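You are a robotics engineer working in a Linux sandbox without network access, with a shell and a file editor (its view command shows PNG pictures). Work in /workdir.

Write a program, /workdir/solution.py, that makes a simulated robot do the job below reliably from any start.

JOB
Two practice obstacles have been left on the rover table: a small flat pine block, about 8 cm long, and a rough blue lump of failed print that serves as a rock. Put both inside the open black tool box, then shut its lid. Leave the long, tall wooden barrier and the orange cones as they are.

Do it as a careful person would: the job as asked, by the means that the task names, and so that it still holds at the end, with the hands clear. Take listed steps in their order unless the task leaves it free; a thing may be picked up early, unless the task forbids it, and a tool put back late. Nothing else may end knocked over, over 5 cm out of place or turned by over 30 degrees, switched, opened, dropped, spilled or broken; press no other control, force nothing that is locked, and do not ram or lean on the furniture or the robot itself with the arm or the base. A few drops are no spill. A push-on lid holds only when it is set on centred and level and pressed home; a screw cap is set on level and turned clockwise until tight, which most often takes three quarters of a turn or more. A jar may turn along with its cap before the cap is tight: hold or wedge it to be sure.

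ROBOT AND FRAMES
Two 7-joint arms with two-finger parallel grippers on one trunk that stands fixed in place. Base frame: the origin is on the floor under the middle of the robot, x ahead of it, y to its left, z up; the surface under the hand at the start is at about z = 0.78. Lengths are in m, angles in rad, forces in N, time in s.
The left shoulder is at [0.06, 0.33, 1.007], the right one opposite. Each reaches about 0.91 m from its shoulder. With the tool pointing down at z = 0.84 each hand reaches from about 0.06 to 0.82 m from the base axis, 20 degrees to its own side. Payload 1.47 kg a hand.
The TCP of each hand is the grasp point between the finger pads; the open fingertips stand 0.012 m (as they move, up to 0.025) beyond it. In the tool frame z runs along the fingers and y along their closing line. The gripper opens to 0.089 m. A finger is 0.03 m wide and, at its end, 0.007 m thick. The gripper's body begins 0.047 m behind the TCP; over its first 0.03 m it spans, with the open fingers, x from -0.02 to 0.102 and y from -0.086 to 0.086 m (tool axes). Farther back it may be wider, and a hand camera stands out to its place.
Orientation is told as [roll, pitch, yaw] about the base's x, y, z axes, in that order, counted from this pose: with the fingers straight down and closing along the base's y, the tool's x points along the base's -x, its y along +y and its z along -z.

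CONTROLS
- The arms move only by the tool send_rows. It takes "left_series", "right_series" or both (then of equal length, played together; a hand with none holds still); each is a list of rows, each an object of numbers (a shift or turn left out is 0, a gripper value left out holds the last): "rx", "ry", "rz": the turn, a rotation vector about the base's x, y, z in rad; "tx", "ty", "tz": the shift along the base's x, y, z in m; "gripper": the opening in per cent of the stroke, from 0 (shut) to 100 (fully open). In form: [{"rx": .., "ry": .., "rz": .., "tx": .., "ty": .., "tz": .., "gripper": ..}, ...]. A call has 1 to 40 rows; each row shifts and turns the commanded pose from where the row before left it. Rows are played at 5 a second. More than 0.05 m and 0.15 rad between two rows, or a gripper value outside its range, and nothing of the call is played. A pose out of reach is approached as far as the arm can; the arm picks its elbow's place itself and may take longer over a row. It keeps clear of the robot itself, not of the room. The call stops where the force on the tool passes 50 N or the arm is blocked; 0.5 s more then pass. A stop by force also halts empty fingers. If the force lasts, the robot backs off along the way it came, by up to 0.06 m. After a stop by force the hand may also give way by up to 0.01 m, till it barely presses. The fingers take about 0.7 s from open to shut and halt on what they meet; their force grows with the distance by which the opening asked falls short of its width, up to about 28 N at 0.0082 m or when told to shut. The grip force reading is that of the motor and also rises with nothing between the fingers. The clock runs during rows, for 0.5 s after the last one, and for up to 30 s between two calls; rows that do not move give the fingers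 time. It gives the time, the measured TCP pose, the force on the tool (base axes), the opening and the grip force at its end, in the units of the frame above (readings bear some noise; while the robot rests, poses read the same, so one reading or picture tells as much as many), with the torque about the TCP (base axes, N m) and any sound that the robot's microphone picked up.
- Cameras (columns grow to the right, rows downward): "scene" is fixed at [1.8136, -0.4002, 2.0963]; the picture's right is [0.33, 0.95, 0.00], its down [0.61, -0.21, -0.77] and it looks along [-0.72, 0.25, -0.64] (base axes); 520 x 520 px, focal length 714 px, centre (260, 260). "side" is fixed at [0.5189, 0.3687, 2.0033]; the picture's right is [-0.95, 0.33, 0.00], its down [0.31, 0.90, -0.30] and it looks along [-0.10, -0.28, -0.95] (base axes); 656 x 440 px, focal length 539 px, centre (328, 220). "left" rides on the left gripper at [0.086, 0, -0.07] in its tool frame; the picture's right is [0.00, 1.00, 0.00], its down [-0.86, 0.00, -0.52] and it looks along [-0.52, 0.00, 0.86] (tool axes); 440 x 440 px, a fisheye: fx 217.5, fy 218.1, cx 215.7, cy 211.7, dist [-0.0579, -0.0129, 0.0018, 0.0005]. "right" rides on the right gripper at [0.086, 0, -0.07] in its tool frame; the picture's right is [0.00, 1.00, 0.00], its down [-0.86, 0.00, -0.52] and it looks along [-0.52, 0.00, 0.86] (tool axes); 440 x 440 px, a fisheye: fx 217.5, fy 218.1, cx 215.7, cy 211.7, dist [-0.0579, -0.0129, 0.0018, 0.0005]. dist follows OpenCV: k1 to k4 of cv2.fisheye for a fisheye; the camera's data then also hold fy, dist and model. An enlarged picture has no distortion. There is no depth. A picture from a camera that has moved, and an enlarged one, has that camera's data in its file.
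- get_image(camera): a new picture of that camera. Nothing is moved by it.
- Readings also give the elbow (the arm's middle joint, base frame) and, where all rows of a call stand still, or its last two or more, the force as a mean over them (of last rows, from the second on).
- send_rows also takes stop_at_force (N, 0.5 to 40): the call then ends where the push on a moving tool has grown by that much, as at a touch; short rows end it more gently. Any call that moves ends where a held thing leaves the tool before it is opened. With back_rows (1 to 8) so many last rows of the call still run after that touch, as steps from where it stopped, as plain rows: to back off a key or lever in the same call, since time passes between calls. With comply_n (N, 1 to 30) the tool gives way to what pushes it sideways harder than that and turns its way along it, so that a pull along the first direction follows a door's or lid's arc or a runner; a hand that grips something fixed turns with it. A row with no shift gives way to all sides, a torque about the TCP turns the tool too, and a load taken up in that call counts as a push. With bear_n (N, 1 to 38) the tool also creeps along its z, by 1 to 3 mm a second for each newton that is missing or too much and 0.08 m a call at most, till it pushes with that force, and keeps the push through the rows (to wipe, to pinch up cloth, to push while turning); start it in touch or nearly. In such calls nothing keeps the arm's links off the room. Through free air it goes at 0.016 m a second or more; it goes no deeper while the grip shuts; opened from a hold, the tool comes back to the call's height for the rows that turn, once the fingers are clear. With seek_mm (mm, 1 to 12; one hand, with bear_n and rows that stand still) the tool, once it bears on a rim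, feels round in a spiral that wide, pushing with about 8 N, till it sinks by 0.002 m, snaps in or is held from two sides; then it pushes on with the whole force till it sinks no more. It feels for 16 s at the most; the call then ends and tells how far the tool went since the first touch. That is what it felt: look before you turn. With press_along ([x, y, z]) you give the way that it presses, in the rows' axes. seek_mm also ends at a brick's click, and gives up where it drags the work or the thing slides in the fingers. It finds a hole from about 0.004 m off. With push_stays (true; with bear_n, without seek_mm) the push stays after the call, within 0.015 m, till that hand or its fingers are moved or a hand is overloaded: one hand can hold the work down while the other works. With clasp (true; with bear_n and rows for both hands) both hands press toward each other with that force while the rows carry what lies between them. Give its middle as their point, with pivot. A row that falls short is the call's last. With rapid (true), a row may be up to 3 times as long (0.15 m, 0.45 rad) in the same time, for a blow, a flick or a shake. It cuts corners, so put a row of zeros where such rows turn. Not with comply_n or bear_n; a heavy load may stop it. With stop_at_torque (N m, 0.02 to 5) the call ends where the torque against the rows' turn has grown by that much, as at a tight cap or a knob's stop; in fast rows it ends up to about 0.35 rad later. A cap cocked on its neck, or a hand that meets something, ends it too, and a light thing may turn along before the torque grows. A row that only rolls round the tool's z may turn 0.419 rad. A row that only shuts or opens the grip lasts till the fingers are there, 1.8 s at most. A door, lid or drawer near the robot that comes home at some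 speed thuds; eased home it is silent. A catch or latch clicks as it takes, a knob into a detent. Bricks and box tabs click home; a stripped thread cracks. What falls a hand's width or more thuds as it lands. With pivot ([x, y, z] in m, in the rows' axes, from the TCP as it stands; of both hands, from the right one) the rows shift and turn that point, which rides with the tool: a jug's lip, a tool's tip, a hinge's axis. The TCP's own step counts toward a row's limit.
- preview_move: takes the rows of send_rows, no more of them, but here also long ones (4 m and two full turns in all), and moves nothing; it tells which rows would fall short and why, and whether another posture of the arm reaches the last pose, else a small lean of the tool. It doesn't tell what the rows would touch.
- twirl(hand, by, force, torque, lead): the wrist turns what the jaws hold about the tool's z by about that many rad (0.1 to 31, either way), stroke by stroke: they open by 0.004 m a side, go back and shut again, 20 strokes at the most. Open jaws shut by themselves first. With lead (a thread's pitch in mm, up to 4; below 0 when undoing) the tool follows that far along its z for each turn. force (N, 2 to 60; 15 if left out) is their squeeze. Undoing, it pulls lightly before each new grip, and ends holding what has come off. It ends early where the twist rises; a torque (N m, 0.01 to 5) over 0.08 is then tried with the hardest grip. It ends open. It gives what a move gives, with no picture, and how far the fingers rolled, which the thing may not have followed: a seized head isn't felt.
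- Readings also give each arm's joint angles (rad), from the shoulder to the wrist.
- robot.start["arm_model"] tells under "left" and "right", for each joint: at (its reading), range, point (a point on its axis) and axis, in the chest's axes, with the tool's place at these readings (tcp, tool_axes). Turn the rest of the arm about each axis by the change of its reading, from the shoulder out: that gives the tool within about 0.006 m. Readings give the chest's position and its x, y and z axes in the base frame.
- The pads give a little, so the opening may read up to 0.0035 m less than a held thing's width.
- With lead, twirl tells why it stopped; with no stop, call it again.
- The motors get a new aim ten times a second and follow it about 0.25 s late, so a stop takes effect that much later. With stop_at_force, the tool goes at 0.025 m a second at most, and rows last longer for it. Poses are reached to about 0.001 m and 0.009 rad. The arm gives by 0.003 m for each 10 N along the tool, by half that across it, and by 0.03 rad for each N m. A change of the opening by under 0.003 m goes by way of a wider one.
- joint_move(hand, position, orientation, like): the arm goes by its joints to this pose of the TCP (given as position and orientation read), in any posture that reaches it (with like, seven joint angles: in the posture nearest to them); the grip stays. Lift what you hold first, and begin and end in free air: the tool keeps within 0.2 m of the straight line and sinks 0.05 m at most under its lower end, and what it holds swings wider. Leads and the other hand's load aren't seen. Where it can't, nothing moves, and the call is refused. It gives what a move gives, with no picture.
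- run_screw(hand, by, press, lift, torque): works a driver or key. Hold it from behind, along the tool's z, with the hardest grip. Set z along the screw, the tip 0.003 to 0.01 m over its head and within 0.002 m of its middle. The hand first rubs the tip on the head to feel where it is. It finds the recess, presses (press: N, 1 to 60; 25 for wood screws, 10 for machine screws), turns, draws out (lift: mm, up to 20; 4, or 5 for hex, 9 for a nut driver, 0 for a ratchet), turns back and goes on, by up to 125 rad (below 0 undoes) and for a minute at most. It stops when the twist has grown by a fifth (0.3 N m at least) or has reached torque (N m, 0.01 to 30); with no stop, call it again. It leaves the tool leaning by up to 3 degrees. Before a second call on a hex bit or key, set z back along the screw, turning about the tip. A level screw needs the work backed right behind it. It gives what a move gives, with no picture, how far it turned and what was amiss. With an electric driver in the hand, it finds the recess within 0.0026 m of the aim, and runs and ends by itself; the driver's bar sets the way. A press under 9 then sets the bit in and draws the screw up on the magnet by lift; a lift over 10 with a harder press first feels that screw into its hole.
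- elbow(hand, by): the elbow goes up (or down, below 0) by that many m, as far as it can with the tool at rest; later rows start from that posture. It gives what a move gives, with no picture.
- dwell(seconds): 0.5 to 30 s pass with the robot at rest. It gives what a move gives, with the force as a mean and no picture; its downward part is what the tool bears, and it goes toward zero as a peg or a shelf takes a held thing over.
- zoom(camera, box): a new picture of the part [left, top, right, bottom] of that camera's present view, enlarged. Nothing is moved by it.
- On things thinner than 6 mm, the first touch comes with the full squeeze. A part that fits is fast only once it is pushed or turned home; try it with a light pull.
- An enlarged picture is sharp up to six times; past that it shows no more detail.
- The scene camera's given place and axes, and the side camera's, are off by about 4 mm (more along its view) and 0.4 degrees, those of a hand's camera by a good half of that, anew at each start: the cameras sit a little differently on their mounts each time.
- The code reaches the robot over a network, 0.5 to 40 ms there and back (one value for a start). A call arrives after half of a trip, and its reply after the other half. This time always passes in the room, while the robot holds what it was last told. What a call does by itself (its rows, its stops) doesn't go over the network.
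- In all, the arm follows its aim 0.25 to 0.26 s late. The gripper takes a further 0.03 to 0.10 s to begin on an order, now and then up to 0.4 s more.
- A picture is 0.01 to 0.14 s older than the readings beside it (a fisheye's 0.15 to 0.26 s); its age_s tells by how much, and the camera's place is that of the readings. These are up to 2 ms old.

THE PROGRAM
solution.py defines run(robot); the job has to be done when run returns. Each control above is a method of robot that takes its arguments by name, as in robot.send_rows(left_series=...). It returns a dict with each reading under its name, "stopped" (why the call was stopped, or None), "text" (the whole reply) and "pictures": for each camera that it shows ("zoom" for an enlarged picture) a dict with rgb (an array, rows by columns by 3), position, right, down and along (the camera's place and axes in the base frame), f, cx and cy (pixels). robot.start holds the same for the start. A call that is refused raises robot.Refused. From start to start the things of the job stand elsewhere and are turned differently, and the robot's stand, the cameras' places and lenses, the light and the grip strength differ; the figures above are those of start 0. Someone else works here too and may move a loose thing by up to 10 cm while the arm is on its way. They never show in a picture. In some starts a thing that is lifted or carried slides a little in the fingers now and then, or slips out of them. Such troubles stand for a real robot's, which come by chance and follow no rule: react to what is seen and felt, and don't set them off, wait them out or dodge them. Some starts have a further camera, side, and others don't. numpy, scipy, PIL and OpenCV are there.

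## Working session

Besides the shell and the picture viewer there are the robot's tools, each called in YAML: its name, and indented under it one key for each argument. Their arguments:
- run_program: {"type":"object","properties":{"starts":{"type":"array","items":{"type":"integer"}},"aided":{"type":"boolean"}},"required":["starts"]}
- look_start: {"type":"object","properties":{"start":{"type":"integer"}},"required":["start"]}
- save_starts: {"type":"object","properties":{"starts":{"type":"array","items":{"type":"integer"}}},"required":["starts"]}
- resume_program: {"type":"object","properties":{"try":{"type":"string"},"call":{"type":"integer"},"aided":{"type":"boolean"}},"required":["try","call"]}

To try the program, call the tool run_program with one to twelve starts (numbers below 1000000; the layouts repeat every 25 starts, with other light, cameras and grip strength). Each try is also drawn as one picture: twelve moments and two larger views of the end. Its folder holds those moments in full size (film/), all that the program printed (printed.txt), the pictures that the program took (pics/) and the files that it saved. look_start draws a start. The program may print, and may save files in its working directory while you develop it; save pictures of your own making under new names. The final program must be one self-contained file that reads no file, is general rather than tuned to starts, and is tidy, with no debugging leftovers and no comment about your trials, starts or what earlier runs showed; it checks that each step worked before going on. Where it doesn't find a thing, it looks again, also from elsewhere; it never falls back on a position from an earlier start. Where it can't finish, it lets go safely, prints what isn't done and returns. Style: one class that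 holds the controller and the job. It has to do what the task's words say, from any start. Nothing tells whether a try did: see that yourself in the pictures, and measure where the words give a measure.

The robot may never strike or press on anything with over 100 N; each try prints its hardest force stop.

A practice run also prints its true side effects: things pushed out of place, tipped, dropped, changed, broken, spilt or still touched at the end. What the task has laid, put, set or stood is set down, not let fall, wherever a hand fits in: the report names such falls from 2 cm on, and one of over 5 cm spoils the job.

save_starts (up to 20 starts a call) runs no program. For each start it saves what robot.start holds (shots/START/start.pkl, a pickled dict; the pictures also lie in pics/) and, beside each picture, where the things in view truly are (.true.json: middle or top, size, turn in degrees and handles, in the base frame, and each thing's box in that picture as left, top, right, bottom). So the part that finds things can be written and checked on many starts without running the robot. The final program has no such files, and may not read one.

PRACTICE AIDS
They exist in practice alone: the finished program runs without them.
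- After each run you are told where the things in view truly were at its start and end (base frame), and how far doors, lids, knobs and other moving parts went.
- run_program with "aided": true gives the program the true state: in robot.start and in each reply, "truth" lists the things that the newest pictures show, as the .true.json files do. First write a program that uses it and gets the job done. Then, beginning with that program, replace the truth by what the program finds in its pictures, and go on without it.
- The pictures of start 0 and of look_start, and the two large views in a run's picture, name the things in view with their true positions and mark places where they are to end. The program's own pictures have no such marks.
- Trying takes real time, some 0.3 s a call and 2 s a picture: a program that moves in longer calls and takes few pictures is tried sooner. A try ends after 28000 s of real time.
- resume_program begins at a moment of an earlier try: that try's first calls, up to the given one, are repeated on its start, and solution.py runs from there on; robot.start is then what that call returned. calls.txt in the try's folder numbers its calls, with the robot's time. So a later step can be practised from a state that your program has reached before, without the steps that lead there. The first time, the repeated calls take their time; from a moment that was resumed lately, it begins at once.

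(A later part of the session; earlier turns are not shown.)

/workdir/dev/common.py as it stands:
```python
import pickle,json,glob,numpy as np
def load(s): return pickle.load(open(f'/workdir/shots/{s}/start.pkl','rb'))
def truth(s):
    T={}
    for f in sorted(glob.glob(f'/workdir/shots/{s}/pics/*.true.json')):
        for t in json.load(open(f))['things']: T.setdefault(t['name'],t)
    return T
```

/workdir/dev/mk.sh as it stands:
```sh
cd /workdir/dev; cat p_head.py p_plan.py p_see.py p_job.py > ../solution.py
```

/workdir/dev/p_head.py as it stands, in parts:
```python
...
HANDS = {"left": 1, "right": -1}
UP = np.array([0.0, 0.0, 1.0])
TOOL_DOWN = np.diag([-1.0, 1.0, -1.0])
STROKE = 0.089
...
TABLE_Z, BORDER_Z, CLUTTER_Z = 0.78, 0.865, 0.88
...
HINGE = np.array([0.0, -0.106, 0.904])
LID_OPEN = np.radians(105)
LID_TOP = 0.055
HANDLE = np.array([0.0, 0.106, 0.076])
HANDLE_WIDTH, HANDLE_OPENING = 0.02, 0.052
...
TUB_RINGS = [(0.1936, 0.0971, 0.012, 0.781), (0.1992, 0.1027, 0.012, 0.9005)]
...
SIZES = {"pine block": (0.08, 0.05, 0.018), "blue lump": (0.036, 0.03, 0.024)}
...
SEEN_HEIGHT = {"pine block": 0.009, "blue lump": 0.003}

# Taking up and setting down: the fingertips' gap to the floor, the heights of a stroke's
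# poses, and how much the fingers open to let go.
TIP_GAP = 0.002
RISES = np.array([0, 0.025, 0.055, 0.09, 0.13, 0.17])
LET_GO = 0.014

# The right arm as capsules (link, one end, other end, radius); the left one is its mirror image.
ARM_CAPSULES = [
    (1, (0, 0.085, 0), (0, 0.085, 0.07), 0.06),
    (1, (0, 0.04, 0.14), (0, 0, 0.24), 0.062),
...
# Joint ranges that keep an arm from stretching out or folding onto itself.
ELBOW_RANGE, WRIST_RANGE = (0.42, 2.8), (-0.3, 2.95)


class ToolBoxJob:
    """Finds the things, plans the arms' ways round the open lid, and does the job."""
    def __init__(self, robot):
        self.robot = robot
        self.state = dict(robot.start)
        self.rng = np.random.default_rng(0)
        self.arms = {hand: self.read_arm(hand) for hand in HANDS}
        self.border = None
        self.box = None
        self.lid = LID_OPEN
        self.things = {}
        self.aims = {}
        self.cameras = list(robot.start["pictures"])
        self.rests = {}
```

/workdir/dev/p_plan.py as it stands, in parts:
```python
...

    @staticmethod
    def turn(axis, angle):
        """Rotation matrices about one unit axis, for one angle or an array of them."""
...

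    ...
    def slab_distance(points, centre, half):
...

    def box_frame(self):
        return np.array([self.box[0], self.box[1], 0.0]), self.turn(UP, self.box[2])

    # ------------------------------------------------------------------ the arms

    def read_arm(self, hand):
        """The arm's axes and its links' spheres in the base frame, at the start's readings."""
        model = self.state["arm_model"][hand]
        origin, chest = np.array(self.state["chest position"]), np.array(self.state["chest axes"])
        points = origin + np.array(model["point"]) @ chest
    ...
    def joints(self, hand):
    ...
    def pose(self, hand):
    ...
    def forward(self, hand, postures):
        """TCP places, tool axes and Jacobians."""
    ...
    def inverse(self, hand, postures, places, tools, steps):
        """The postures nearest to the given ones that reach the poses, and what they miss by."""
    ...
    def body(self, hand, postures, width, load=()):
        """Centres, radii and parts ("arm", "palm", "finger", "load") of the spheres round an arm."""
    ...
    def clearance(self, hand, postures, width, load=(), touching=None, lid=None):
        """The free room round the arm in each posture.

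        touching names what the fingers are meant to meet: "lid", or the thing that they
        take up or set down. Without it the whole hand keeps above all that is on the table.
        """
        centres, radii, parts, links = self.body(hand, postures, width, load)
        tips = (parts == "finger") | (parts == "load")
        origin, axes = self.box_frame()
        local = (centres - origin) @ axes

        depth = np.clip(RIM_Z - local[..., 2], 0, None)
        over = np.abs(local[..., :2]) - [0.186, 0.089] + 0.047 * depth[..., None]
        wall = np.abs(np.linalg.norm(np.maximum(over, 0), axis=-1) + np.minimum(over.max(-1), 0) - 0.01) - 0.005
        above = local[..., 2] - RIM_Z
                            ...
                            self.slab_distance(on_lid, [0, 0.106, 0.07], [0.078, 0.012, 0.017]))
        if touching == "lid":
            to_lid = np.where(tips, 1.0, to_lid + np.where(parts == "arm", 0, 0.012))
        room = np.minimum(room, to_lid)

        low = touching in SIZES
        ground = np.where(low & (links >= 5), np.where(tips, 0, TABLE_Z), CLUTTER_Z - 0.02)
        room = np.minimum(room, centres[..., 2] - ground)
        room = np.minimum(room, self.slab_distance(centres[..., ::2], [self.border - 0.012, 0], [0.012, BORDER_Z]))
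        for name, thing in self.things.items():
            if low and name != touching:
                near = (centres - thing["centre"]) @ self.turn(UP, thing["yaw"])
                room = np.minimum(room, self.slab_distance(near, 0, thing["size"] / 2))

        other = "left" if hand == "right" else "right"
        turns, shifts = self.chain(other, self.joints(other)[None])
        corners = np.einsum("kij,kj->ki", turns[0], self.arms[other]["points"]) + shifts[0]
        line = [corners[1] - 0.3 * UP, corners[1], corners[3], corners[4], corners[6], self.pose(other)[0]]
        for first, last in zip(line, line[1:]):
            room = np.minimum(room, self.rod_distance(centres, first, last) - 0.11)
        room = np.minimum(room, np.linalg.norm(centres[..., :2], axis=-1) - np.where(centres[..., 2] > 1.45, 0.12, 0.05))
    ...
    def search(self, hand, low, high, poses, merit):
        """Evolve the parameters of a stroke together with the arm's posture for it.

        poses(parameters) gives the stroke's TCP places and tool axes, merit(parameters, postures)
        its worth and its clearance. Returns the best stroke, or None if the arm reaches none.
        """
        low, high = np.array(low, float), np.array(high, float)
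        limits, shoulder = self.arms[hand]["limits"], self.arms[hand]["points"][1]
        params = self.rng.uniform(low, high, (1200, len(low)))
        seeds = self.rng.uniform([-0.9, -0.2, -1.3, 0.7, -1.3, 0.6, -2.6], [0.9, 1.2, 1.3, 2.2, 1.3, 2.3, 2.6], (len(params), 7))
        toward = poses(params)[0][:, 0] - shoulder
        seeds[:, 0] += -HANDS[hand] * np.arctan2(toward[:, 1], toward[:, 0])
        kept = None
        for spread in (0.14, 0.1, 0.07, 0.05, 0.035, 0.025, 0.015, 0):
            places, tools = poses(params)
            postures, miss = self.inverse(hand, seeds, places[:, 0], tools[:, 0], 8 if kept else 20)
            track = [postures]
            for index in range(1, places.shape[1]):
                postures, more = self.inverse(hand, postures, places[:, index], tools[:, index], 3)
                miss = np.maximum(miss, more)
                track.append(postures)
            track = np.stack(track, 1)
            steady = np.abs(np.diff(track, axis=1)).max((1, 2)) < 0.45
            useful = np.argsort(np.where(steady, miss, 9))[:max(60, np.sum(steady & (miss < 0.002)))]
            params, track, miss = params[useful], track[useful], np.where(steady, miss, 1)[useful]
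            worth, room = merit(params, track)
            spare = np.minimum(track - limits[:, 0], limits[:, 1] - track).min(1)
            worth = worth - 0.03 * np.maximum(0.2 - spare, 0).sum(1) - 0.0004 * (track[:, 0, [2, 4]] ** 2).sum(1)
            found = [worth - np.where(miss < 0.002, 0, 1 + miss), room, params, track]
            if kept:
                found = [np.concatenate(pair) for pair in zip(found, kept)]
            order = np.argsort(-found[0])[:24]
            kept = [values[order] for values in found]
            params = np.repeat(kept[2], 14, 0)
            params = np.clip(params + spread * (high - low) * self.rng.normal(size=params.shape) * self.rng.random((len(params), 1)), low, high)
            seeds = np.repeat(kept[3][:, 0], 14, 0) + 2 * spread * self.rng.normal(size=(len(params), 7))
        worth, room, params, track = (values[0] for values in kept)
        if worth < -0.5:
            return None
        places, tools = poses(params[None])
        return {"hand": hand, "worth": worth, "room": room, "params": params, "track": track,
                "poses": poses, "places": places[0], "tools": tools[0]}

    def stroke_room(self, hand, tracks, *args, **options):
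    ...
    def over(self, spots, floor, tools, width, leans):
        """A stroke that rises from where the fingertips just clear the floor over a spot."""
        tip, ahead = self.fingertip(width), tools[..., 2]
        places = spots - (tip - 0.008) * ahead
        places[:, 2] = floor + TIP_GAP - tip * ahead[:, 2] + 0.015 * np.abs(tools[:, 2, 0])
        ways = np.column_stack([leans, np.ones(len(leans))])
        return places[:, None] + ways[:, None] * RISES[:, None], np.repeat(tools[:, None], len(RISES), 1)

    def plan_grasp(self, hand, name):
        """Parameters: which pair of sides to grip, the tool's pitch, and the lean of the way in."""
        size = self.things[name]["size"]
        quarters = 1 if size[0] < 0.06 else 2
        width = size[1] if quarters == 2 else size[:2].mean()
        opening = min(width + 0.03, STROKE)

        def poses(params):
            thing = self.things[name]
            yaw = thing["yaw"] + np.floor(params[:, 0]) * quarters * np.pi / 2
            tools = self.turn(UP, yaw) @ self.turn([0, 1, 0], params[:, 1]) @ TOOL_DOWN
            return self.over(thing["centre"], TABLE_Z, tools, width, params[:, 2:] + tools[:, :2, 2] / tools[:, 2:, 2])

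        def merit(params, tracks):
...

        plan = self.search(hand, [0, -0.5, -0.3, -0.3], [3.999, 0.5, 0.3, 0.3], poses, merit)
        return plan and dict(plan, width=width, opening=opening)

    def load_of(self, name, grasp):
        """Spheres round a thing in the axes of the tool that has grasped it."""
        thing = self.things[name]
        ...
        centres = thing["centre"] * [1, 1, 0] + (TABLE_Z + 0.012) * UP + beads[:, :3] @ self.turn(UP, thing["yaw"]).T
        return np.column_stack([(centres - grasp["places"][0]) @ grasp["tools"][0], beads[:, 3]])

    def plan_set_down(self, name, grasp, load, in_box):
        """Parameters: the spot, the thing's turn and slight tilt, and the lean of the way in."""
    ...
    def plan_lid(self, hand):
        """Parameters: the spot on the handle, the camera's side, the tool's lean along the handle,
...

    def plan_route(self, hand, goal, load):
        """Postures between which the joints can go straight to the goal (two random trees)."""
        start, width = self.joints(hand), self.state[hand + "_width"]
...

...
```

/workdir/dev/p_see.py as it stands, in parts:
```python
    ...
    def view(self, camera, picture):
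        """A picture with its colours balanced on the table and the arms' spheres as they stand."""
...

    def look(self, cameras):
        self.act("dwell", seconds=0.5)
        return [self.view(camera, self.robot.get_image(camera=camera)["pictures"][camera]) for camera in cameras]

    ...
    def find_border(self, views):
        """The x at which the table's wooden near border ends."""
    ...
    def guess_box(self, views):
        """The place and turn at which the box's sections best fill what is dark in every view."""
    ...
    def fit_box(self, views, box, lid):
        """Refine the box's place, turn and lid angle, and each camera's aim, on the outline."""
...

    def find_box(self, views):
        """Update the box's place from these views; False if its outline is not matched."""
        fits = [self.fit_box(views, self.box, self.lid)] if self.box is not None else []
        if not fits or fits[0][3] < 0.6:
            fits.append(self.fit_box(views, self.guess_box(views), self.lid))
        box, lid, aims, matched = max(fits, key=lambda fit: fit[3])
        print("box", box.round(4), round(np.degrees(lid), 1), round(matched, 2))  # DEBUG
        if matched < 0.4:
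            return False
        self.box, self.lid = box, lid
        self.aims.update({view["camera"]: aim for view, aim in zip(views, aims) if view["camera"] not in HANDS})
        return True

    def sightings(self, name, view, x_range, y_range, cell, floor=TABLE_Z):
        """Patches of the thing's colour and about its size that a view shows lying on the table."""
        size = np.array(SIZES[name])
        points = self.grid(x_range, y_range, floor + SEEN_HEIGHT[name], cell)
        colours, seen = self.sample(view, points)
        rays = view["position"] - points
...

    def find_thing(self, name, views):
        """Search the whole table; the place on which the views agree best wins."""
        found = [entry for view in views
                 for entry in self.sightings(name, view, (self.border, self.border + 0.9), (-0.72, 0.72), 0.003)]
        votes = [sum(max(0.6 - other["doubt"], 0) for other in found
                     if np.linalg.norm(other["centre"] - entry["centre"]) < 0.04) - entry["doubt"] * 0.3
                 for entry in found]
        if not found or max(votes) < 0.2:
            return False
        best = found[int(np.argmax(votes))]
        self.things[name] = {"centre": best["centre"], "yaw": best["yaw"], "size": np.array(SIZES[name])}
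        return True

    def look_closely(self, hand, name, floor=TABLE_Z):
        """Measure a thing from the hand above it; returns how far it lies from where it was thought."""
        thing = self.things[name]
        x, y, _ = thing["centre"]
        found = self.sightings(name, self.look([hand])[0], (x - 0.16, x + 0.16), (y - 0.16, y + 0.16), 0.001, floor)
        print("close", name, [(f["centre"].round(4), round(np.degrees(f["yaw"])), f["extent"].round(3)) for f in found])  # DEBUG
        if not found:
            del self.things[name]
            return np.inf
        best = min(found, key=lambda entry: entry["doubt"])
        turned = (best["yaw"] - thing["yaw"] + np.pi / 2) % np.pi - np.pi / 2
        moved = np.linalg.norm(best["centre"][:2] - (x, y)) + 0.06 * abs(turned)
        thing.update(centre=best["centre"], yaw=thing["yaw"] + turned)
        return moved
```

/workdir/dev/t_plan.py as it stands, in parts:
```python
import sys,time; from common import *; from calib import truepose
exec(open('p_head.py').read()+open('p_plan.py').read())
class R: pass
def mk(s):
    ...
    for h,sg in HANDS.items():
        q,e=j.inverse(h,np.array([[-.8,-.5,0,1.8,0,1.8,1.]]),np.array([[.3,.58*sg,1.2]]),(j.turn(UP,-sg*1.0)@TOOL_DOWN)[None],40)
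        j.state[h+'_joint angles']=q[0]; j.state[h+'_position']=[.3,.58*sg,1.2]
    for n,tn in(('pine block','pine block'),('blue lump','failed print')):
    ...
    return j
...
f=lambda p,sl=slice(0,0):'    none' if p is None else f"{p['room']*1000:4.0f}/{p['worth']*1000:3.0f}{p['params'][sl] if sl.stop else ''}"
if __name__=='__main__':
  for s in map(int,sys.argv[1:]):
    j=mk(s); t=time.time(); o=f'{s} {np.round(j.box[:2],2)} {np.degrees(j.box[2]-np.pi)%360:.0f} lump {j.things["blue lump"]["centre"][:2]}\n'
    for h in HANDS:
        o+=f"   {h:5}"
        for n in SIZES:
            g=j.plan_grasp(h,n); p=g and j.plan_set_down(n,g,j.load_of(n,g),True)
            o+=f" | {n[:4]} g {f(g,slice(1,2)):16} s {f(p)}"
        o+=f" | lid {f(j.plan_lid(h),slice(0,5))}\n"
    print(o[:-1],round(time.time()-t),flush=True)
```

```bash
cd /workdir/dev; mkdir -p old; cp p_*.py old/; python - <<'EOF'
import re
h=open('p_head.py').read()
h=h.replace('''# Taking up and setting down: the fingertips' gap to the floor, the heights of a stroke's
# poses, and how much the fingers open to let go.
TIP_GAP = 0.002
RISES = np.array([0, 0.025, 0.055, 0.09, 0.13, 0.17])
LET_GO = 0.014
''','''# Taking up and setting down: the fingertips' gap to the floor, the heights of a stroke's
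# poses, how much the fingers open to let go, and the ranges of the tool's pitch that are tried.
TIP_GAP = 0.002
RISES = np.array([0.17, 0.13, 0.09, 0.055, 0.025, 0])
LET_GO = 0.014
PITCHES = [(-0.5, 0.5), (-0.7, -0.25), (0.25, 0.7)]
# The free room that a stroke should have, and the least; the arm's spheres are a little oversize.
GOOD_ROOM, LEAST_ROOM = 0.012, -0.003
''')
h=h.replace('''LID_OPEN = np.radians(105)
''','''LID_OPEN, LID_SHUT = np.radians(105), np.radians(2.5)
''')
h=h.replace('''        self.rests = {}
''','''        self.clamped = dict.fromkeys(HANDS, False)
''')
open('p_head.py','w').write(h)

p=open('p_plan.py').read()
p=p.replace('''    @staticmethod
    def fingertip(width):''','''    def follow(self, hand, seeds, places, tools, steps):
        """The postures along strokes that begin near the seeds, and what each stroke misses by."""
        track, misses = [seeds], []
        for index in range(places.shape[1]):
            postures, miss = self.inverse(hand, track[-1], places[:, index], tools[:, index], 3 if index else steps)
            track.append(postures)
            misses.append(miss)
        track = np.stack(track[1:], 1)
        return track, np.where(np.abs(np.diff(track, axis=1)).max((1, 2)) < 0.45, np.max(misses, 0), 1)

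    @staticmethod
    def fingertip(width):''')
a=p.index('            places, tools = poses(params)\n            postures, miss = self.inverse(hand, seeds')
b=p.index('            worth, room = merit(params, track)')
p=p[:a]+'''            track, miss = self.follow(hand, seeds, *poses(params), 8 if kept else 20)
            useful = np.argsort(miss)[:max(60, np.sum(miss < 0.002))]
            params, track, miss = params[useful], track[useful], miss[useful]
'''+p[b:]
p=p.replace('''Returns the best stroke, or None if the arm reaches none.''','''Returns the best stroke, or None if the arm has room for none.''')
p=p.replace('''        if worth < -0.5:
            return None
        places, tools = poses(params[None])
        return {"hand": hand, "worth": worth, "room": room, "params": params, "track": track,
                "poses": poses, "places": places[0], "tools": tools[0]}
''','''        if worth < -0.5 or room < LEAST_ROOM:
            return None
        places, tools = poses(params[None])
        return {"hand": hand, "worth": worth, "room": room, "params": params, "entry": track[0],
                "poses": poses, "merit": merit, "places": places[0], "tools": tools[0]}

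    def adjust(self, plan, limit):
        """Shift a stroke to the latest measurements; False if it has to be planned anew instead."""
        params = plan["params"][None]
        places, tools = plan["poses"](params)
        track, miss = self.follow(plan["hand"], self.joints(plan["hand"])[None], places, tools, 10)
        room = plan["merit"](params, track)[1][0]
        change = max(np.abs(places[0] - plan["places"]).max(), 0.05 * np.abs(tools[0] - plan["tools"]).max())
        print("  adjust", round(change, 4), "room", round(plan["room"], 4), round(room, 4), "miss", miss.round(4))  # DEBUG
        if change > limit or miss[0] > 0.003 or room < min(plan["room"] - 0.005, GOOD_ROOM):
            return False
        plan.update(places=places[0], tools=tools[0])
        return True
''')
p=p.replace('''"""A stroke that rises from where the fingertips just clear the floor over a spot."""''','''"""A stroke that comes down to where the fingertips just clear the floor over a spot."""''')
p=p.replace('def plan_grasp(self, hand, name):','def plan_grasp(self, hand, name, pitches):')
p=p.replace('[0, -0.5, -0.3, -0.3], [3.999, 0.5, 0.3, 0.3]','[0, pitches[0], -0.3, -0.3], [3.999, pitches[1], 0.3, 0.3]')
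p=p.replace('(centres - grasp["places"][0]) @ grasp["tools"][0]','(centres - grasp["places"][-1]) @ grasp["tools"][-1]')
p=p.replace('''        room = np.minimum(room, self.slab_distance(centres[..., ::2], [self.border - 0.012, 0], [0.012, BORDER_Z]))
''','''        room = np.minimum(room, self.slab_distance(centres[..., ::2], [self.border - 0.012, 0], [0.012, BORDER_Z]))
        room = np.minimum(room, np.where(parts == "load", centres[..., 0] - self.border, 1))
''')
p=p.replace('''        take up or set down. Without it the whole hand keeps above all that is on the table.
''','''        take up or set down. Without it the whole hand keeps above all that is on the table.
        A load always stays over the table.
''')
p=p.replace('''    def plan_route(self''','''    def plan_lookout(self, hand, target):
        """Parameters: the tool's turn and lean as it points at a spot on the table, and its distance."""
        def poses(params):
            yaw, roll, pitch, distance = params.T
            tools = self.turn(UP, yaw) @ self.turn([1, 0, 0], roll) @ self.turn([0, 1, 0], pitch) @ TOOL_DOWN
            places = [*target, TABLE_Z] - tools[..., 2] * distance[:, None]
            return np.repeat(places[:, None], 2, 1), np.repeat(tools[:, None], 2, 1)

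        def merit(params, tracks):
            room = self.clearance(hand, tracks[:, 0], STROKE)
            return np.minimum(room, 0.05) - 0.05 * (params[:, 1:3] ** 2).sum(1), room

        return self.search(hand, [-np.pi, -0.8, -0.8, 0.25], [np.pi, 0.8, 0.8, 0.45], poses, merit)

    def plan_route(self''')
p=p.replace('''    def box_frame(self):
        return np.array([self.box[0], self.box[1], 0.0]), self.turn(UP, self.box[2])
''','''    def box_frame(self):
        return np.array([self.box[0], self.box[1], 0.0]), self.turn(UP, self.box[2])

    def in_box(self, name):
        if name not in self.things:
            return False
        origin, axes = self.box_frame()
        return bool((np.abs((self.things[name]["centre"] - origin) @ axes)[:2] < TUB_RINGS[0][:2]).all())
''')
open('p_plan.py','w').write(p)

s=open('p_see.py').read()
a=s.index('    def find_box(self, views):'); b=s.index('    def sightings(')
s=s[:a]+'''    def find_box(self, views):
        """Update the box's place, its lid and what lies in it; False if its outline is not matched."""
        fits = [] if self.box is None else [self.fit_box(views, self.box, lid) for lid in {self.lid, LID_OPEN, 0.0}]
        if all(fit[3] < 0.6 for fit in fits):
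            fits.append(self.fit_box(views, self.guess_box(views), self.lid))
        box, lid, aims, matched = max(fits, key=lambda fit: fit[3])
        print("box", box.round(4), round(np.degrees(lid), 1), [round(float(fit[3]), 2) for fit in fits])  # DEBUG
        if matched < 0.4:
            return False
        for name in filter(self.in_box, self.things):
            thing, turned = self.things[name], box[2] - self.box[2]
            centre = [*box[:2], 0] + self.turn(UP, turned) @ (thing["centre"] - [*self.box[:2], 0])
            thing.update(centre=centre, yaw=thing["yaw"] + turned)
        self.box, self.lid = box, lid
        self.aims.update({view["camera"]: aim for view, aim in zip(views, aims) if view["camera"] not in HANDS})
        return True

'''+s[b:]
s=s.replace('def look(self, cameras):\n        self.act("dwell", seconds=0.5)\n        return [self.view(camera, self.robot.get_image(camera=camera)["pictures"][camera]) for camera in cameras]',
'def look(self, *cameras):\n        """New views of the given cameras, or of all, once the arms have come to rest."""\n        self.act("dwell", seconds=0.5)\n        return [self.view(camera, self.robot.get_image(camera=camera)["pictures"][camera])\n                for camera in cameras or self.cameras]')
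s=s.replace('def sightings(self, name, view, x_range, y_range, cell, floor=TABLE_Z):','def sightings(self, name, view, x_range, y_range, cell):').replace('floor + SEEN_HEIGHT[name], cell)','TABLE_Z + SEEN_HEIGHT[name], cell)')
a=s.index('    def find_thing(self')
s=s[:a]+'''    def find_thing(self, name, views):
        """Search the whole table; the nearest sighting at the place on which the views agree best wins."""
        found = [entry for view in views
                 for entry in self.sightings(name, view, (self.border, self.border + 0.9), (-0.72, 0.72), 0.003)]
        groups = [[other for other in found if np.linalg.norm(other["centre"] - entry["centre"]) < 0.04] for entry in found]
        votes = [sum(max(0.6 - entry["doubt"], 0) for entry in group) for group in groups]
        print("find", name, [(f["camera"], f["centre"][:2].round(3).tolist(), round(float(f["doubt"]), 2)) for f in found])  # DEBUG
        if not found or max(votes) < 0.2:
            return False
        best = min(groups[int(np.argmax(votes))], key=lambda entry: entry["range"] + 2 * entry["doubt"])
        self.things[name] = {"centre": best["centre"], "yaw": best["yaw"], "size": np.array(SIZES[name])}
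        return True

    def look_closely(self, hand, name):
        """Measure a thing from the hand above it; it is forgotten if it isn't near where it was thought."""
        thing = self.things[name]
        x, y, _ = thing["centre"]
        found = self.sightings(name, self.look(hand)[0], (x - 0.16, x + 0.16), (y - 0.16, y + 0.16), 0.001)
        print("close", name, [(f["centre"][:2].round(4).tolist(), round(np.degrees(f["yaw"])), f["extent"].round(3).tolist()) for f in found])  # DEBUG
        if not found:
            del self.things[name]
            return False
        best = min(found, key=lambda entry: entry["doubt"])
        turned = (best["yaw"] - thing["yaw"] + np.pi / 2) % np.pi - np.pi / 2
        thing.update(centre=best["centre"], yaw=thing["yaw"] + turned)
        return True
'''
open('p_see.py','w').write(s)
EOF
cat > p_job.py <<'EOF'

    # ------------------------------------------------------------------ moving

    def act(self, control, **arguments):
        """Call a control and keep its readings; False if it was refused or stopped."""
        try:
            reply = getattr(self.robot, control)(**arguments)
        except self.robot.Refused as refusal:
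            print("Refused:", refusal)
            return False
        self.state.update(reply)
        if reply["stopped"] or reply.get("heard"): print("  !", reply["time"], control, (reply["stopped"] or "")[:110], reply.get("heard"), self.state["left_width"], self.state["right_width"])  # DEBUG
        return not reply["stopped"]

    def grip(self, hand, width):
        self.clamped[hand] = width == 0
        self.act("send_rows", **{hand + "_series": [{"gripper": float(min(100 * width / STROKE, 100))}]})

    def holds(self, hand):
        return self.clamped[hand] and self.state[hand + "_width"] > 0.008

    def glide(self, hand, places, tools, step, **options):
        """Take the TCP through the poses on straight lines; False if something stopped it."""
        place, tool = self.pose(hand)
        rows = []
        for next_place, next_tool in zip(places, tools):
            shift, twist = next_place - place, Rotation.from_matrix(next_tool @ tool.T).as_rotvec()
            count = 1 + int(max(np.linalg.norm(shift) / step, np.linalg.norm(twist) / (6 * step)))
            rows += [dict(zip(("tx", "ty", "tz", "rx", "ry", "rz"), map(float, np.append(shift, twist) / count)))] * count
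            place, tool = next_place, next_tool
        return all(self.act("send_rows", **{hand + "_series": rows[first:first + 40]}, **options)
                   for first in range(0, len(rows), 40))

    def rise(self, plan):
        """Go back up a stroke from wherever the hand is on it."""
        for _ in range(2):
            above = plan["places"][:, 2] > self.pose(plan["hand"])[0][2] + 0.005
            if self.glide(plan["hand"], plan["places"][above][::-1], plan["tools"][above][::-1], 0.012):
                return

    def reach(self, hand, posture):
        """Move the joints straight to a posture; False if the arm doesn't end in it."""
        place, tool, _ = self.forward(hand, posture[None])
        orientation = Rotation.from_matrix(tool[0] @ TOOL_DOWN).as_euler("xyz")
        moved = self.act("joint_move", hand=hand, position=place[0].tolist(), orientation=orientation.tolist(),
                         like=posture.tolist())
        planned, reached = self.body(hand, np.array([posture, self.joints(hand)]), STROKE)[0]
        if np.abs(planned - reached).max() > 0.012: print("  off", np.abs(planned - reached).max().round(3), (self.joints(hand) - posture).round(2))  # DEBUG
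        return moved and np.abs(planned - reached).max() < 0.03

    def travel(self, hand, goal, load=()):
        """Go to a posture by a free route, in legs short enough to stay on it."""
        for attempt in range(1, 4):
            corners = [self.joints(hand), *self.plan_route(hand, goal, load)]
            print("route", self.state["time"], hand, len(corners) - 1, np.round(goal, 2))  # DEBUG
            legs = [posture for first, last in zip(corners, corners[1:])
                    for posture in np.linspace(first, last, 2 + int(attempt * np.abs((last - first) / LEG).max()))[1:]]
            if legs and all(self.reach(hand, posture) for posture in legs):
                return True
            if len(load):
                self.grip(hand, 0)
                if not self.holds(hand):
                    return False
            self.find_box(self.look())
        return False

    def park(self, hand):
        """Take an arm to its own side, from where its camera looks at the box."""
        side = HANDS[hand]
        tool = self.turn(UP, -0.95 * side) @ self.turn([0, 1, 0], -0.55) @ TOOL_DOWN
        rest = self.inverse(hand, np.array([[-1.0, -0.4, 0, 1.8, 0, 1.8, 1.0]]), np.array([[0.33, 0.58 * side, 1.2]]),
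                            tool[None], 30)[0][0]
        if np.linalg.norm(self.pose(hand)[0] - self.forward(hand, rest[None])[0][0]) > 0.01 and not self.travel(hand, rest):
            return False
        if self.state[hand + "_width"] < STROKE - 0.005:
            self.grip(hand, STROKE)
        return True

    # ------------------------------------------------------------------ the job

    def survey(self):
        """Find the table's border and the box, from the start and from further out; park the arms."""
        views = [self.view(camera, picture) for camera, picture in self.robot.start["pictures"].items()]
        for y in (0.28, 0.4, 0.2):
            rows = {hand + "_series": [{"ty": (y * side - self.pose(hand)[0][1]) / 8,
                                        "tz": max(1.22 - self.pose(hand)[0][2], 0) / 8}] * 8 for hand, side in HANDS.items()}
            self.act("send_rows", **rows)
            views = [view for view in views if view["camera"] in HANDS] + self.look()
            if self.find_border(views) and self.find_box(views):
                break
        else:
            return False
        for hand in HANDS:
            self.park(hand)
        self.aims.clear()
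        views = [view for view in views if view["camera"] in HANDS] + self.look()
        self.find_box(views)
        for name in SIZES:
            self.find_thing(name, views)
        return True

    def seek(self, name):
        """Look for a thing from the rests, then from above the box and the table all round it."""
        for hand in HANDS:
            self.park(hand)
        views = self.look()
        self.find_box(views)
        if self.find_thing(name, views):
            return True
        targets = [self.box[:2]] + [(self.border + x, y * side) for x, y in ((0.12, 0.2), (0.35, 0.45), (0.7, 0.3))
                                    for side in HANDS.values()]
        for target in targets:
            plan = self.best(self.plan_lookout(hand, target) for hand in HANDS)
            if plan:
                found = self.travel(plan["hand"], plan["entry"]) and self.find_thing(name, self.look(plan["hand"]))
                self.park(plan["hand"])
                if found:
                    return True
        return False

    @staticmethod
    def best(plans):
        return max(filter(None, plans), key=lambda plan: plan["worth"], default=None)

    def choose_grasp(self, name):
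        """The best grasp of either hand; "direct" tells whether that hand gets the thing into the box."""
        grasps = []
        for pitches in PITCHES:
            for grasp in filter(None, (self.plan_grasp(hand, name, pitches) for hand in HANDS)):
                onward = self.plan_set_down(name, grasp, self.load_of(name, grasp), True)
                print(name, grasp["hand"], "grasp", round(grasp["room"], 3), grasp["params"].round(2), onward and round(onward["room"], 3))  # DEBUG
                grasp.update(direct=bool(onward), worth=grasp["worth"] + (onward["worth"] if onward else -0.03),
                             roomy=bool(onward) and min(onward["room"], grasp["room"]) > GOOD_ROOM)
                grasps.append(grasp)
            if any(grasp["roomy"] for grasp in grasps):
                break
        return self.best(grasps)

    def pick_up(self, name, grasp):
        """Take a thing up, measuring it twice on the way down; True if the fingers hold it at the top."""
        hand = grasp["hand"]
        self.grip(hand, grasp["opening"])
        if not (self.travel(hand, grasp["entry"]) and self.look_closely(hand, name) and self.adjust(grasp, 0.035)):
            return False
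        if (self.glide(hand, grasp["places"][:4], grasp["tools"][:4], 0.015, stop_at_force=6)
                and self.look_closely(hand, name) and self.adjust(grasp, 0.015)):
            self.glide(hand, grasp["places"][3:], grasp["tools"][3:], 0.004, stop_at_force=4)
            print("at grasp", (self.pose(hand)[0] - grasp["places"][-1]).round(4))  # DEBUG
            if np.linalg.norm(self.pose(hand)[0] - grasp["places"][-1]) < 0.007:
                self.grip(hand, 0)
                print("width", self.state[hand + "_width"], self.state[hand + "_force"])  # DEBUG
                if not self.holds(hand) or self.state[hand + "_width"] > grasp["opening"] - 0.004:
                    self.grip(hand, grasp["opening"])
        self.rise(grasp)
        print("lifted", self.state["time"], self.state[hand + "_width"], self.state[hand + "_force"])  # DEBUG
        if self.clamped[hand] and not self.holds(hand):
            del self.things[name]
        return self.holds(hand)

    def set_down(self, name, plan, load):
        """Lower the held thing until the floor takes it, and let go only then; True if it lies there."""
        hand, places, tools = plan["hand"], plan["places"], plan["tools"]
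        if self.glide(hand, places[:-1], tools[:-1], 0.015, stop_at_force=5):
            self.glide(hand, [places[-1] - 0.008 * UP], tools[-1:], 0.002, stop_at_force=3)
        place, tool = self.pose(hand)
        print("at floor", (place - places[-1]).round(4), self.state[hand + "_force"], self.state[hand + "_width"])  # DEBUG
        down = self.holds(hand) and place[2] < places[-1, 2] + 0.02
        if down:
            along = tool @ (load[len(load) // 2 - 1, :3] - load[0, :3])
            self.things[name].update(centre=place + tool @ load[:, :3].mean(0), yaw=np.arctan2(along[1], along[0]))
            self.grip(hand, self.state[hand + "_width"] + LET_GO)
        self.rise(plan)
        return down and self.look_closely(hand, name)

    def carry(self, name, grasp):
        """Bring the held thing into the box, or else within the other arm's reach, or else back."""
        hand, load = grasp["hand"], self.load_of(name, grasp)
        for attempt in range(7):
            plan = self.plan_set_down(name, grasp, load, grasp["direct"]) if attempt < 5 else grasp
            print("set", plan and (round(plan["room"], 3), plan["params"].round(2)))  # DEBUG
            if (plan and self.travel(hand, plan["entry"], load)
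                    and (plan is grasp or self.find_box(self.look()) and self.adjust(plan, 0.02))
                    and self.set_down(name, plan, load)):
                return
            if not self.holds(hand):
                break
        self.let_go(hand)
        self.things.pop(name, None)

    def let_go(self, hand):
        """Lower whatever the hand still holds onto what lies under it."""
        if self.holds(hand):
            place, tool = self.pose(hand)
            self.glide(hand, [[*place[:2], TABLE_Z]], [tool], 0.005, stop_at_force=3)
            self.grip(hand, self.state[hand + "_width"] + LET_GO)
            self.glide(hand, [place], [tool], 0.012)

    def stow(self, name):
        """Put a thing into the box; True once it has been seen lying there."""
        for _ in range(10):
            if name not in self.things and not self.seek(name):
                return False
            if self.in_box(name):
                return True
            grasp = self.choose_grasp(name)
            if not grasp:
                del self.things[name]
            elif all(self.park(hand) for hand in HANDS if hand != grasp["hand"]) and self.pick_up(name, grasp):
                self.carry(name, grasp)
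                self.park(grasp["hand"])
        return self.in_box(name)

    def lower_lid(self, plan):
        """Grip the lid's handle and guide it along its arc until the lid lies on the rim."""
        hand = plan["hand"]
        self.grip(hand, HANDLE_OPENING)
        if not (self.travel(hand, plan["entry"]) and self.find_box(self.look()) and self.adjust(plan, 0.02)):
            return
        places, tools = plan["places"], plan["tools"]
        self.glide(hand, places[:2], tools[:2], 0.005, stop_at_force=4)
        print("at handle", (self.pose(hand)[0] - places[1]).round(4), self.state[hand + "_force"])  # DEBUG
        if np.linalg.norm(self.pose(hand)[0] - places[1]) < 0.008:
            self.grip(hand, 0)
            print("handle", self.state[hand + "_width"], self.state[hand + "_force"], self.state[hand + "_moment"])  # DEBUG
            if abs(self.state[hand + "_width"] - HANDLE_WIDTH) < 0.01:
                for first in range(2, len(places) - 1, 4):
                    arc = slice(first, min(first + 4, len(places) - 1))
                    if not (self.glide(hand, places[arc], tools[arc], 0.008, stop_at_force=20) and self.holds(hand)):
                        break
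                    print(first, self.state[hand + "_width"], self.state[hand + "_force"], self.state[hand + "_moment"])  # DEBUG
            self.grip(hand, HANDLE_OPENING)
        place, tool = self.pose(hand)
        self.glide(hand, [place - 0.05 * tool[:, 2]], [tool], 0.012)
        self.find_box(self.look())

    def shut_lid(self):
        """Shut the lid; True once the box is seen shut with the arms at their rests."""
        for attempt in range(6):
            if not self.find_box(self.look()):
                continue
            if self.lid < LID_SHUT:
                return True
            plan = attempt < 5 and self.best(map(self.plan_lid, HANDS))
            if plan:
                print("lid", plan["hand"], round(plan["room"], 3), plan["params"].round(2))  # DEBUG
                self.lower_lid(plan)
                self.park(plan["hand"])
        return False

    def run(self):
        if not self.survey():
            print("Not done: the tool box was not found, so nothing was moved.")
            return
        left_out = [name for name in SIZES if not self.stow(name)]
        for hand in HANDS:
            self.park(hand)
        if left_out:
            print("Not done:", " and ".join(left_out), "not in the tool box; its lid is left open.")
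        elif not self.shut_lid():
            print("Not done: both things are in the tool box, but its lid is not seen shut.")
        else:
            print("Done: both things are in the tool box and its lid is shut.")


def run(robot):
    ToolBoxJob(robot).run()
EOF
python - <<'EOF'
h=open('p_head.py').read()
h=h.replace('''ELBOW_RANGE, WRIST_RANGE = (0.42, 2.8), (-0.3, 2.95)
''','''ELBOW_RANGE, WRIST_RANGE = (0.42, 2.8), (-0.3, 2.95)
# How far each joint turns in one leg of a route.
LEG = np.array([0.6, 0.5, 0.6, 0.6, 0.7, 0.7, 1.5])
''')
open('p_head.py','w').write(h)
p=open('p_plan.py').read()
p=p.replace('''        else:
            return None
        for _ in range(40):''','''        else:
            return []
        for _ in range(40):''').replace('"""Postures between which the joints can go straight to the goal (two random trees)."""','"""Postures between which the joints can go straight to the goal (two random trees), if any."""')
open('p_plan.py','w').write(p)
t=open('t_plan.py').read()
t=t.replace("exec(open('p_head.py').read()+open('p_plan.py').read())","exec(''.join(l for f in('head','plan','see','job') for l in open(f'p_{f}.py') if 'DEBUG' not in l))")
t=t.replace("np.array([[-.8,-.5,0,1.8,0,1.8,1.]]),np.array([[.3,.58*sg,1.2]]),(j.turn(UP,-sg*1.0)@TOOL_DOWN)[None],40)","np.array([[-1,-.4,0,1.8,0,1.8,1.]]),np.array([[.33,.58*sg,1.2]]),(j.turn(UP,-sg*.95)@j.turn([0,1,0],-.55)@TOOL_DOWN)[None],30)").replace("[.3,.58*sg,1.2]\n","[.33,.58*sg,1.2]\n")
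t=t[:t.index("if __name__")]+'''if __name__=='__main__':
  for s in map(int,sys.argv[1:]):
    j=mk(s); t=time.time(); o=f'{s:2}'
    if s%10==0: print(j.joints('left'),j.joints('right'),load(s)['left_position'])
    for n in SIZES:
        g=j.choose_grasp(n); ld=j.load_of(n,g); p=j.plan_set_down(n,g,ld,g['direct']); h=g['hand']; rest=j.joints(h)
        j.state[h+'_width']=g['opening']; r1=j.plan_route(h,g['entry'],()); j.state[h+'_joint angles']=g['entry']; j.state[h+'_width']=g['width']; r2=j.plan_route(h,p['entry'],ld)
        j.state[h+'_joint angles']=p['entry']; r3=j.plan_route(h,rest,()); j.state[h+'_joint angles']=rest
        al=p['tools'][-1]@(ld[len(ld)//2-1,:3]-ld[0,:3]); j.things[n].update(centre=p['places'][-1]+p['tools'][-1]@ld[:,:3].mean(0),yaw=np.arctan2(al[1],al[0]))
        o+=f" | {n[:4]} {h[0]} {'D' if g['direct'] else 'R'} g {f(g,slice(1,2)):16} s {f(p,slice(3,5)):22} r{len(r1)}{len(r2)}{len(r3)}"
    l=j.best(map(j.plan_lid,HANDS)); h=l['hand']; j.state[h+'_width']=HANDLE_OPENING
    print(o,f"| lid {h[0]} {f(l,slice(2,5))} r{len(j.plan_route(h,l['entry'],()))}",round(time.time()-t),flush=True)
'''
open('t_plan.py','w').write(t)
EOF
export OMP_NUM_THREADS=1 OPENBLAS_NUM_THREADS=1
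python t_plan.py 0 1 2 3 4 5 6 7 8 9 > /tmp/a.txt 2>&1 & python t_plan.py 10 11 12 13 14 15 16 17 18 19 > /tmp/b.txt 2>&1; wait; cat /tmp/a.txt /tmp/b.txt
python - <<'EOF'
from common import *
print([ (round(load(s)['left_position'][2],2),round(load(s)['right_position'][2],2), len(load(s)['pictures'])) for s in range(20)])
EOF
```

```text
[-1.01 -0.18 -0.08  1.62  0.5   1.92  1.23] [-1.01 -0.17 -0.08  1.62  0.51  1.92  1.23] [0.3541, 0.167, 1.2195]
 0 | pine l D g   42/ 46[-0.]    s   22/ 21[ 0.01 -0.04]  r441 | blue l D g   45/ 41[-0.19]  s   23/ 21[ 0.14 -0.01]  r121 | lid l   29/ 26[-0.04 -0.11  0.03] r5 21
 1 | pine r D g   43/ 43[-0.17]  s   21/ 20[-0.04 -0.04]  r111 | blue r D g   32/ 50[-0.]    s   28/ 24[0.15 0.1 ]    r341 | lid r   29/ 26[ 0.21 -0.11  0.03] r0 30
 2 | pine l D g   42/ 44[-0.]    s   23/ 19[0.09 0.12]    r231 | blue l D g   10/ 26[0.27]   s   23/ 19[ 0.1  -0.03]  r231 | lid l   28/ 26[ 0.03 -0.11 -0.  ] r5 33
 3 | pine r D g   43/ 41[0.15]   s   14/ 10[-0.12  0.1 ]  r121 | blue r D g   43/ 27[-0.]    s    1/ -1[ 0.04 -0.07]  r241 | lid r   30/ 22[ 0.23 -0.11  0.2 ] r3 30
 4 | pine l D g   40/ 46[0.]     s   22/ 21[-0.01  0.07]  r222 | blue r D g   44/ 49[0.08]   s   27/ 24[-0.04  0.12]  r271 | lid l   28/ 25[ 0.22 -0.18  0.  ] r1 19
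 5 | pine r D g   29/ 45[0.1]    s   23/ 22[-0.04  0.08]  r111 | blue r D g   25/ 50[0.03]   s   26/ 25[-0.02 -0.06]  r341 | lid l   29/ 26[ 0.03 -0.11  0.04] r1 19
 6 | pine r D g   43/ 45[0.11]   s   24/ 22[0.   0.14]    r111 | blue r D g   37/ 39[-0.25]  s   24/ 18[ 0.19 -0.14]  r241 | lid l   28/ 26[ 0.18 -0.11  0.08] r1 23
 7 | pine l D g   25/ 46[-0.04]  s   21/ 20[-0.01 -0.06]  r351 | blue l D g   31/ 42[0.37]   s   30/ 29[-0.06  0.06]  r111 | lid r   28/ 26[-0.05 -0.11  0.02] r2 18
 8 | pine l D g   42/ 43[0.]     s   20/ 19[-0.06 -0.01]  r441 | blue l D g   12/ 21[0.4]    s   19/ 16[-0.11  0.03]  r121 | lid l   29/ 24[-0.19 -0.13  0.11] r4 19
 9 | pine l D g   40/ 47[-0.]    s   21/ 21[ 0.01 -0.06]  r241 | blue l D g   28/ 49[0.17]   s   29/ 24[-0.03  0.18]  r221 | lid l   28/ 26[-0.11 -0.11  0.02] r3 23
[-1.01 -0.18 -0.08  1.62  0.5   1.92  1.23] [-1.01 -0.18 -0.08  1.62  0.51  1.92  1.23] [0.3327, 0.2066, 1.2629]
10 | pine l D g   40/ 46[-0.]    s   22/ 21[ 0.03 -0.05]  r121 | blue l D g   25/ 43[-0.32]  s   23/ 21[-0.04 -0.07]  r111 | lid r   28/ 19[-0.58 -0.2   0.02] r1 18
11 | pine l D g   42/ 46[0.]     s   23/ 20[-0.1   0.08]  r215 | blue r D g    5/ 24[-0.16]  s   19/ 14[0.12 0.09]    r341 | lid l   28/ 27[-0.   -0.11 -0.01] r1 24
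12 | pine r D g   43/ 45[-0.12]  s   21/ 19[-0.    0.08]  r142 | blue r D g   45/ 46[0.24]   s   29/ 28[0.02 0.08]    r213 | lid r   28/ 23[-0.34 -0.2  -0.03] r1 18
13 | pine r D g   43/ 43[-0.16]  s   19/ 18[-0.04 -0.07]  r161 | blue r D g   43/ 37[-0.]    s   14/ 12[-0.11 -0.06]  r341 | lid r   28/ 25[ 0.2  -0.12  0.06] r0 30
14 | pine r D g   39/ 34[-0.16]  s   13/ 10[-0.09 -0.08]  r121 | blue r D g   44/ 29[-0.05]  s    6/  5[-0.06 -0.02]  r341 | lid r   30/ 23[ 0.27 -0.11  0.18] r4 30
15 | pine l D g   42/ 46[-0.]    s   21/ 21[0.03 0.01]    r131 | blue l D g   17/ 39[0.35]   s   30/ 30[0.03 0.03]    r111 | lid r   28/ 21[-0.48 -0.2   0.  ] r1 18
16 | pine l D g   40/ 46[-0.]    s   21/ 21[ 0.05 -0.01]  r241 | blue l D g   43/ 49[-0.01]  s   26/ 25[0.1  0.03]    r111 | lid l   28/ 27[-0.07 -0.11  0.  ] r3 21
17 | pine l D g   42/ 46[-0.]    s   21/ 20[0.07 0.06]    r222 | blue l D g   31/ 49[-0.01]  s   26/ 25[0.05 0.  ]    r153 | lid l   28/ 25[ 0.17 -0.19  0.02] r1 19
18 | pine l D g   42/ 45[-0.]    s   19/ 16[ 0.11 -0.04]  r323 | blue r D g   40/ 50[-0.]    s   26/ 25[-0.01 -0.03]  r221 | lid l   28/ 26[ 0.08 -0.11  0.04] r1 19
19 | pine l D g   42/ 47[-0.]    s   21/ 21[ 0.05 -0.05]  r231 | blue l D g   27/ 49[0.]     s   27/ 23[0.08 0.15]    r111 | lid r   28/ 19[-0.57 -0.21  0.03] r1 18
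[(1.22, 1.25, 4), (1.27, 1.22, 4), (1.28, 1.28, 4), (1.3, 1.29, 4), (1.28, 1.24, 4), (1.26, 1.27, 4), (1.25, 1.26, 4), (1.22, 1.22, 4), (1.27, 1.26, 4), (1.25, 1.22, 4), (1.26, 1.3, 4), (1.32, 1.23, 4), (1.29, 1.29, 4), (1.27, 1.22, 4), (1.3, 1.25, 4), (1.22, 1.22, 4), (1.31, 1.25, 4), (1.26, 1.22, 4), (1.25, 1.26, 4), (1.3, 1.22, 4)]
```

```bash
cd /workdir/dev; sed -i 's|room = np.minimum(room, self.slab_distance(near, 0, thing\["size"\] / 2))|room = np.minimum(room, self.slab_distance(near, 0, thing["size"] / 2) + 0.01)|' p_plan.py; cat > t_r.py <<'EOF'
from t_plan import *
for s in (1,13,3,14):
    j=mk(s)
    for k in range(2):
      for h in HANDS:
        l=j.plan_lid(h)
        if not l: continue
        j.state[h+'_width']=HANDLE_OPENING; t=time.time(); r=j.plan_route(h,l['entry'],())
        print(s,h,f(l,slice(0,5)),l['entry'],l['places'][0],'clr',j.clearance(h,l['entry'][None],HANDLE_OPENING),len(r),round(time.time()-t,1),flush=True)
EOF
python t_r.py
```

```text
1 left   28/ 22[ 0.01 -0.71  0.09 -0.11  0.24] [-0.3   0.12  0.21  2.6   2.24  1.43 -1.24] [0.55 0.19 0.98] clr [0.03] 2 0.1
1 right   28/ 25[ 0.01 -0.08  0.27 -0.11  0.01] [ 1.2   1.31 -0.    0.66 -1.61  1.86  0.33] [0.54 0.18 0.98] clr [0.03] 4 1.8
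1 left   28/ 23[ 0.03 -0.89  0.01 -0.11  0.24] [-0.02  0.12 -0.08  2.6   2.17  1.49 -1.21] [0.54 0.18 0.98] clr [0.03] 2 0.1
1 right   28/ 25[ 0.03 -0.92  0.23 -0.11 -0.02] [ 1.2   1.32  0.01  0.65 -1.6   1.91  0.33] [0.53 0.17 0.98] clr [0.03] 0 8.9
13 left   28/ 17[ 0.03  0.09  0.53 -0.11  0.22] [ 0.65  0.09  0.5   2.64 -1.87  1.63  1.23] [0.43 0.08 0.98] clr [0.02] 4 0.3
13 right   29/ 25[ 0.03 -0.35  0.22 -0.13  0.05] [ 1.44  0.48 -0.16  2.04 -1.72  1.54  0.94] [0.44 0.11 0.98] clr [0.03] 4 6.8
13 left   29/ 16[ 0.02  1.    0.56 -0.11  0.22] [ 1.01  0.08  0.12  2.63 -1.83  1.6   1.23] [0.44 0.09 0.98] clr [0.02] 4 0.3
13 right   28/ 25[ 0.03 -0.25  0.19 -0.12  0.09] [ 1.46  0.51 -0.18  2.   -1.69  1.54  0.92] [0.44 0.11 0.98] clr [0.03] 0 8.6
3 left   29/ 21[ 0.03  0.43 -0.   -0.11  0.29] [ 1.32  0.12 -0.35  2.6  -2.27  1.41  1.27] [0.48 0.03 0.98] clr [0.03] 4 0.8
3 right   30/ 22[ 0.02 -0.2   0.24 -0.11  0.23] [ 0.77  0.23  0.29  2.45 -2.25  1.47  1.13] [0.48 0.03 0.98] clr [0.03] 5 0.4
3 left   29/ 20[ 0.    0.17  0.11 -0.11  0.31] [ 0.6   0.13  0.39  2.6  -2.18  1.52  1.21] [0.48 0.06 0.98] clr [0.03] 2 3.0
3 right   31/ 22[ 0.04 -0.78  0.22 -0.12  0.22] [ 0.29  0.26  0.76  2.5  -2.3   1.56  1.08] [0.48 0.01 0.98] clr [0.03] 4 0.9
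14 left   29/ 14[-0.03  0.97  0.19 -0.11  0.44] [ 0.82  0.1  -0.11  2.61 -2.57  1.35  1.38] [0.53 0.08 0.98] clr [0.03] 2 0.5
14 right   28/ 23[ 0.03 -0.26  0.3  -0.11  0.14] [ 1.09  0.32 -0.07  2.31 -2.07  1.45  1.08] [0.51 0.02 0.98] clr [0.03] 3 0.4
14 left   29/ 14[-0.02  0.53  0.13 -0.11  0.44] [ 0.36  0.09  0.33  2.62 -2.66  1.35  1.37] [0.53 0.08 0.98] clr [0.03] 2 1.1
14 right   29/ 23[ 0.04 -0.53  0.29 -0.11  0.15] [ 1.49  0.36 -0.48  2.29 -1.99  1.34  1.12] [0.51 0.02 0.98] clr [0.03] 3 0.3
```

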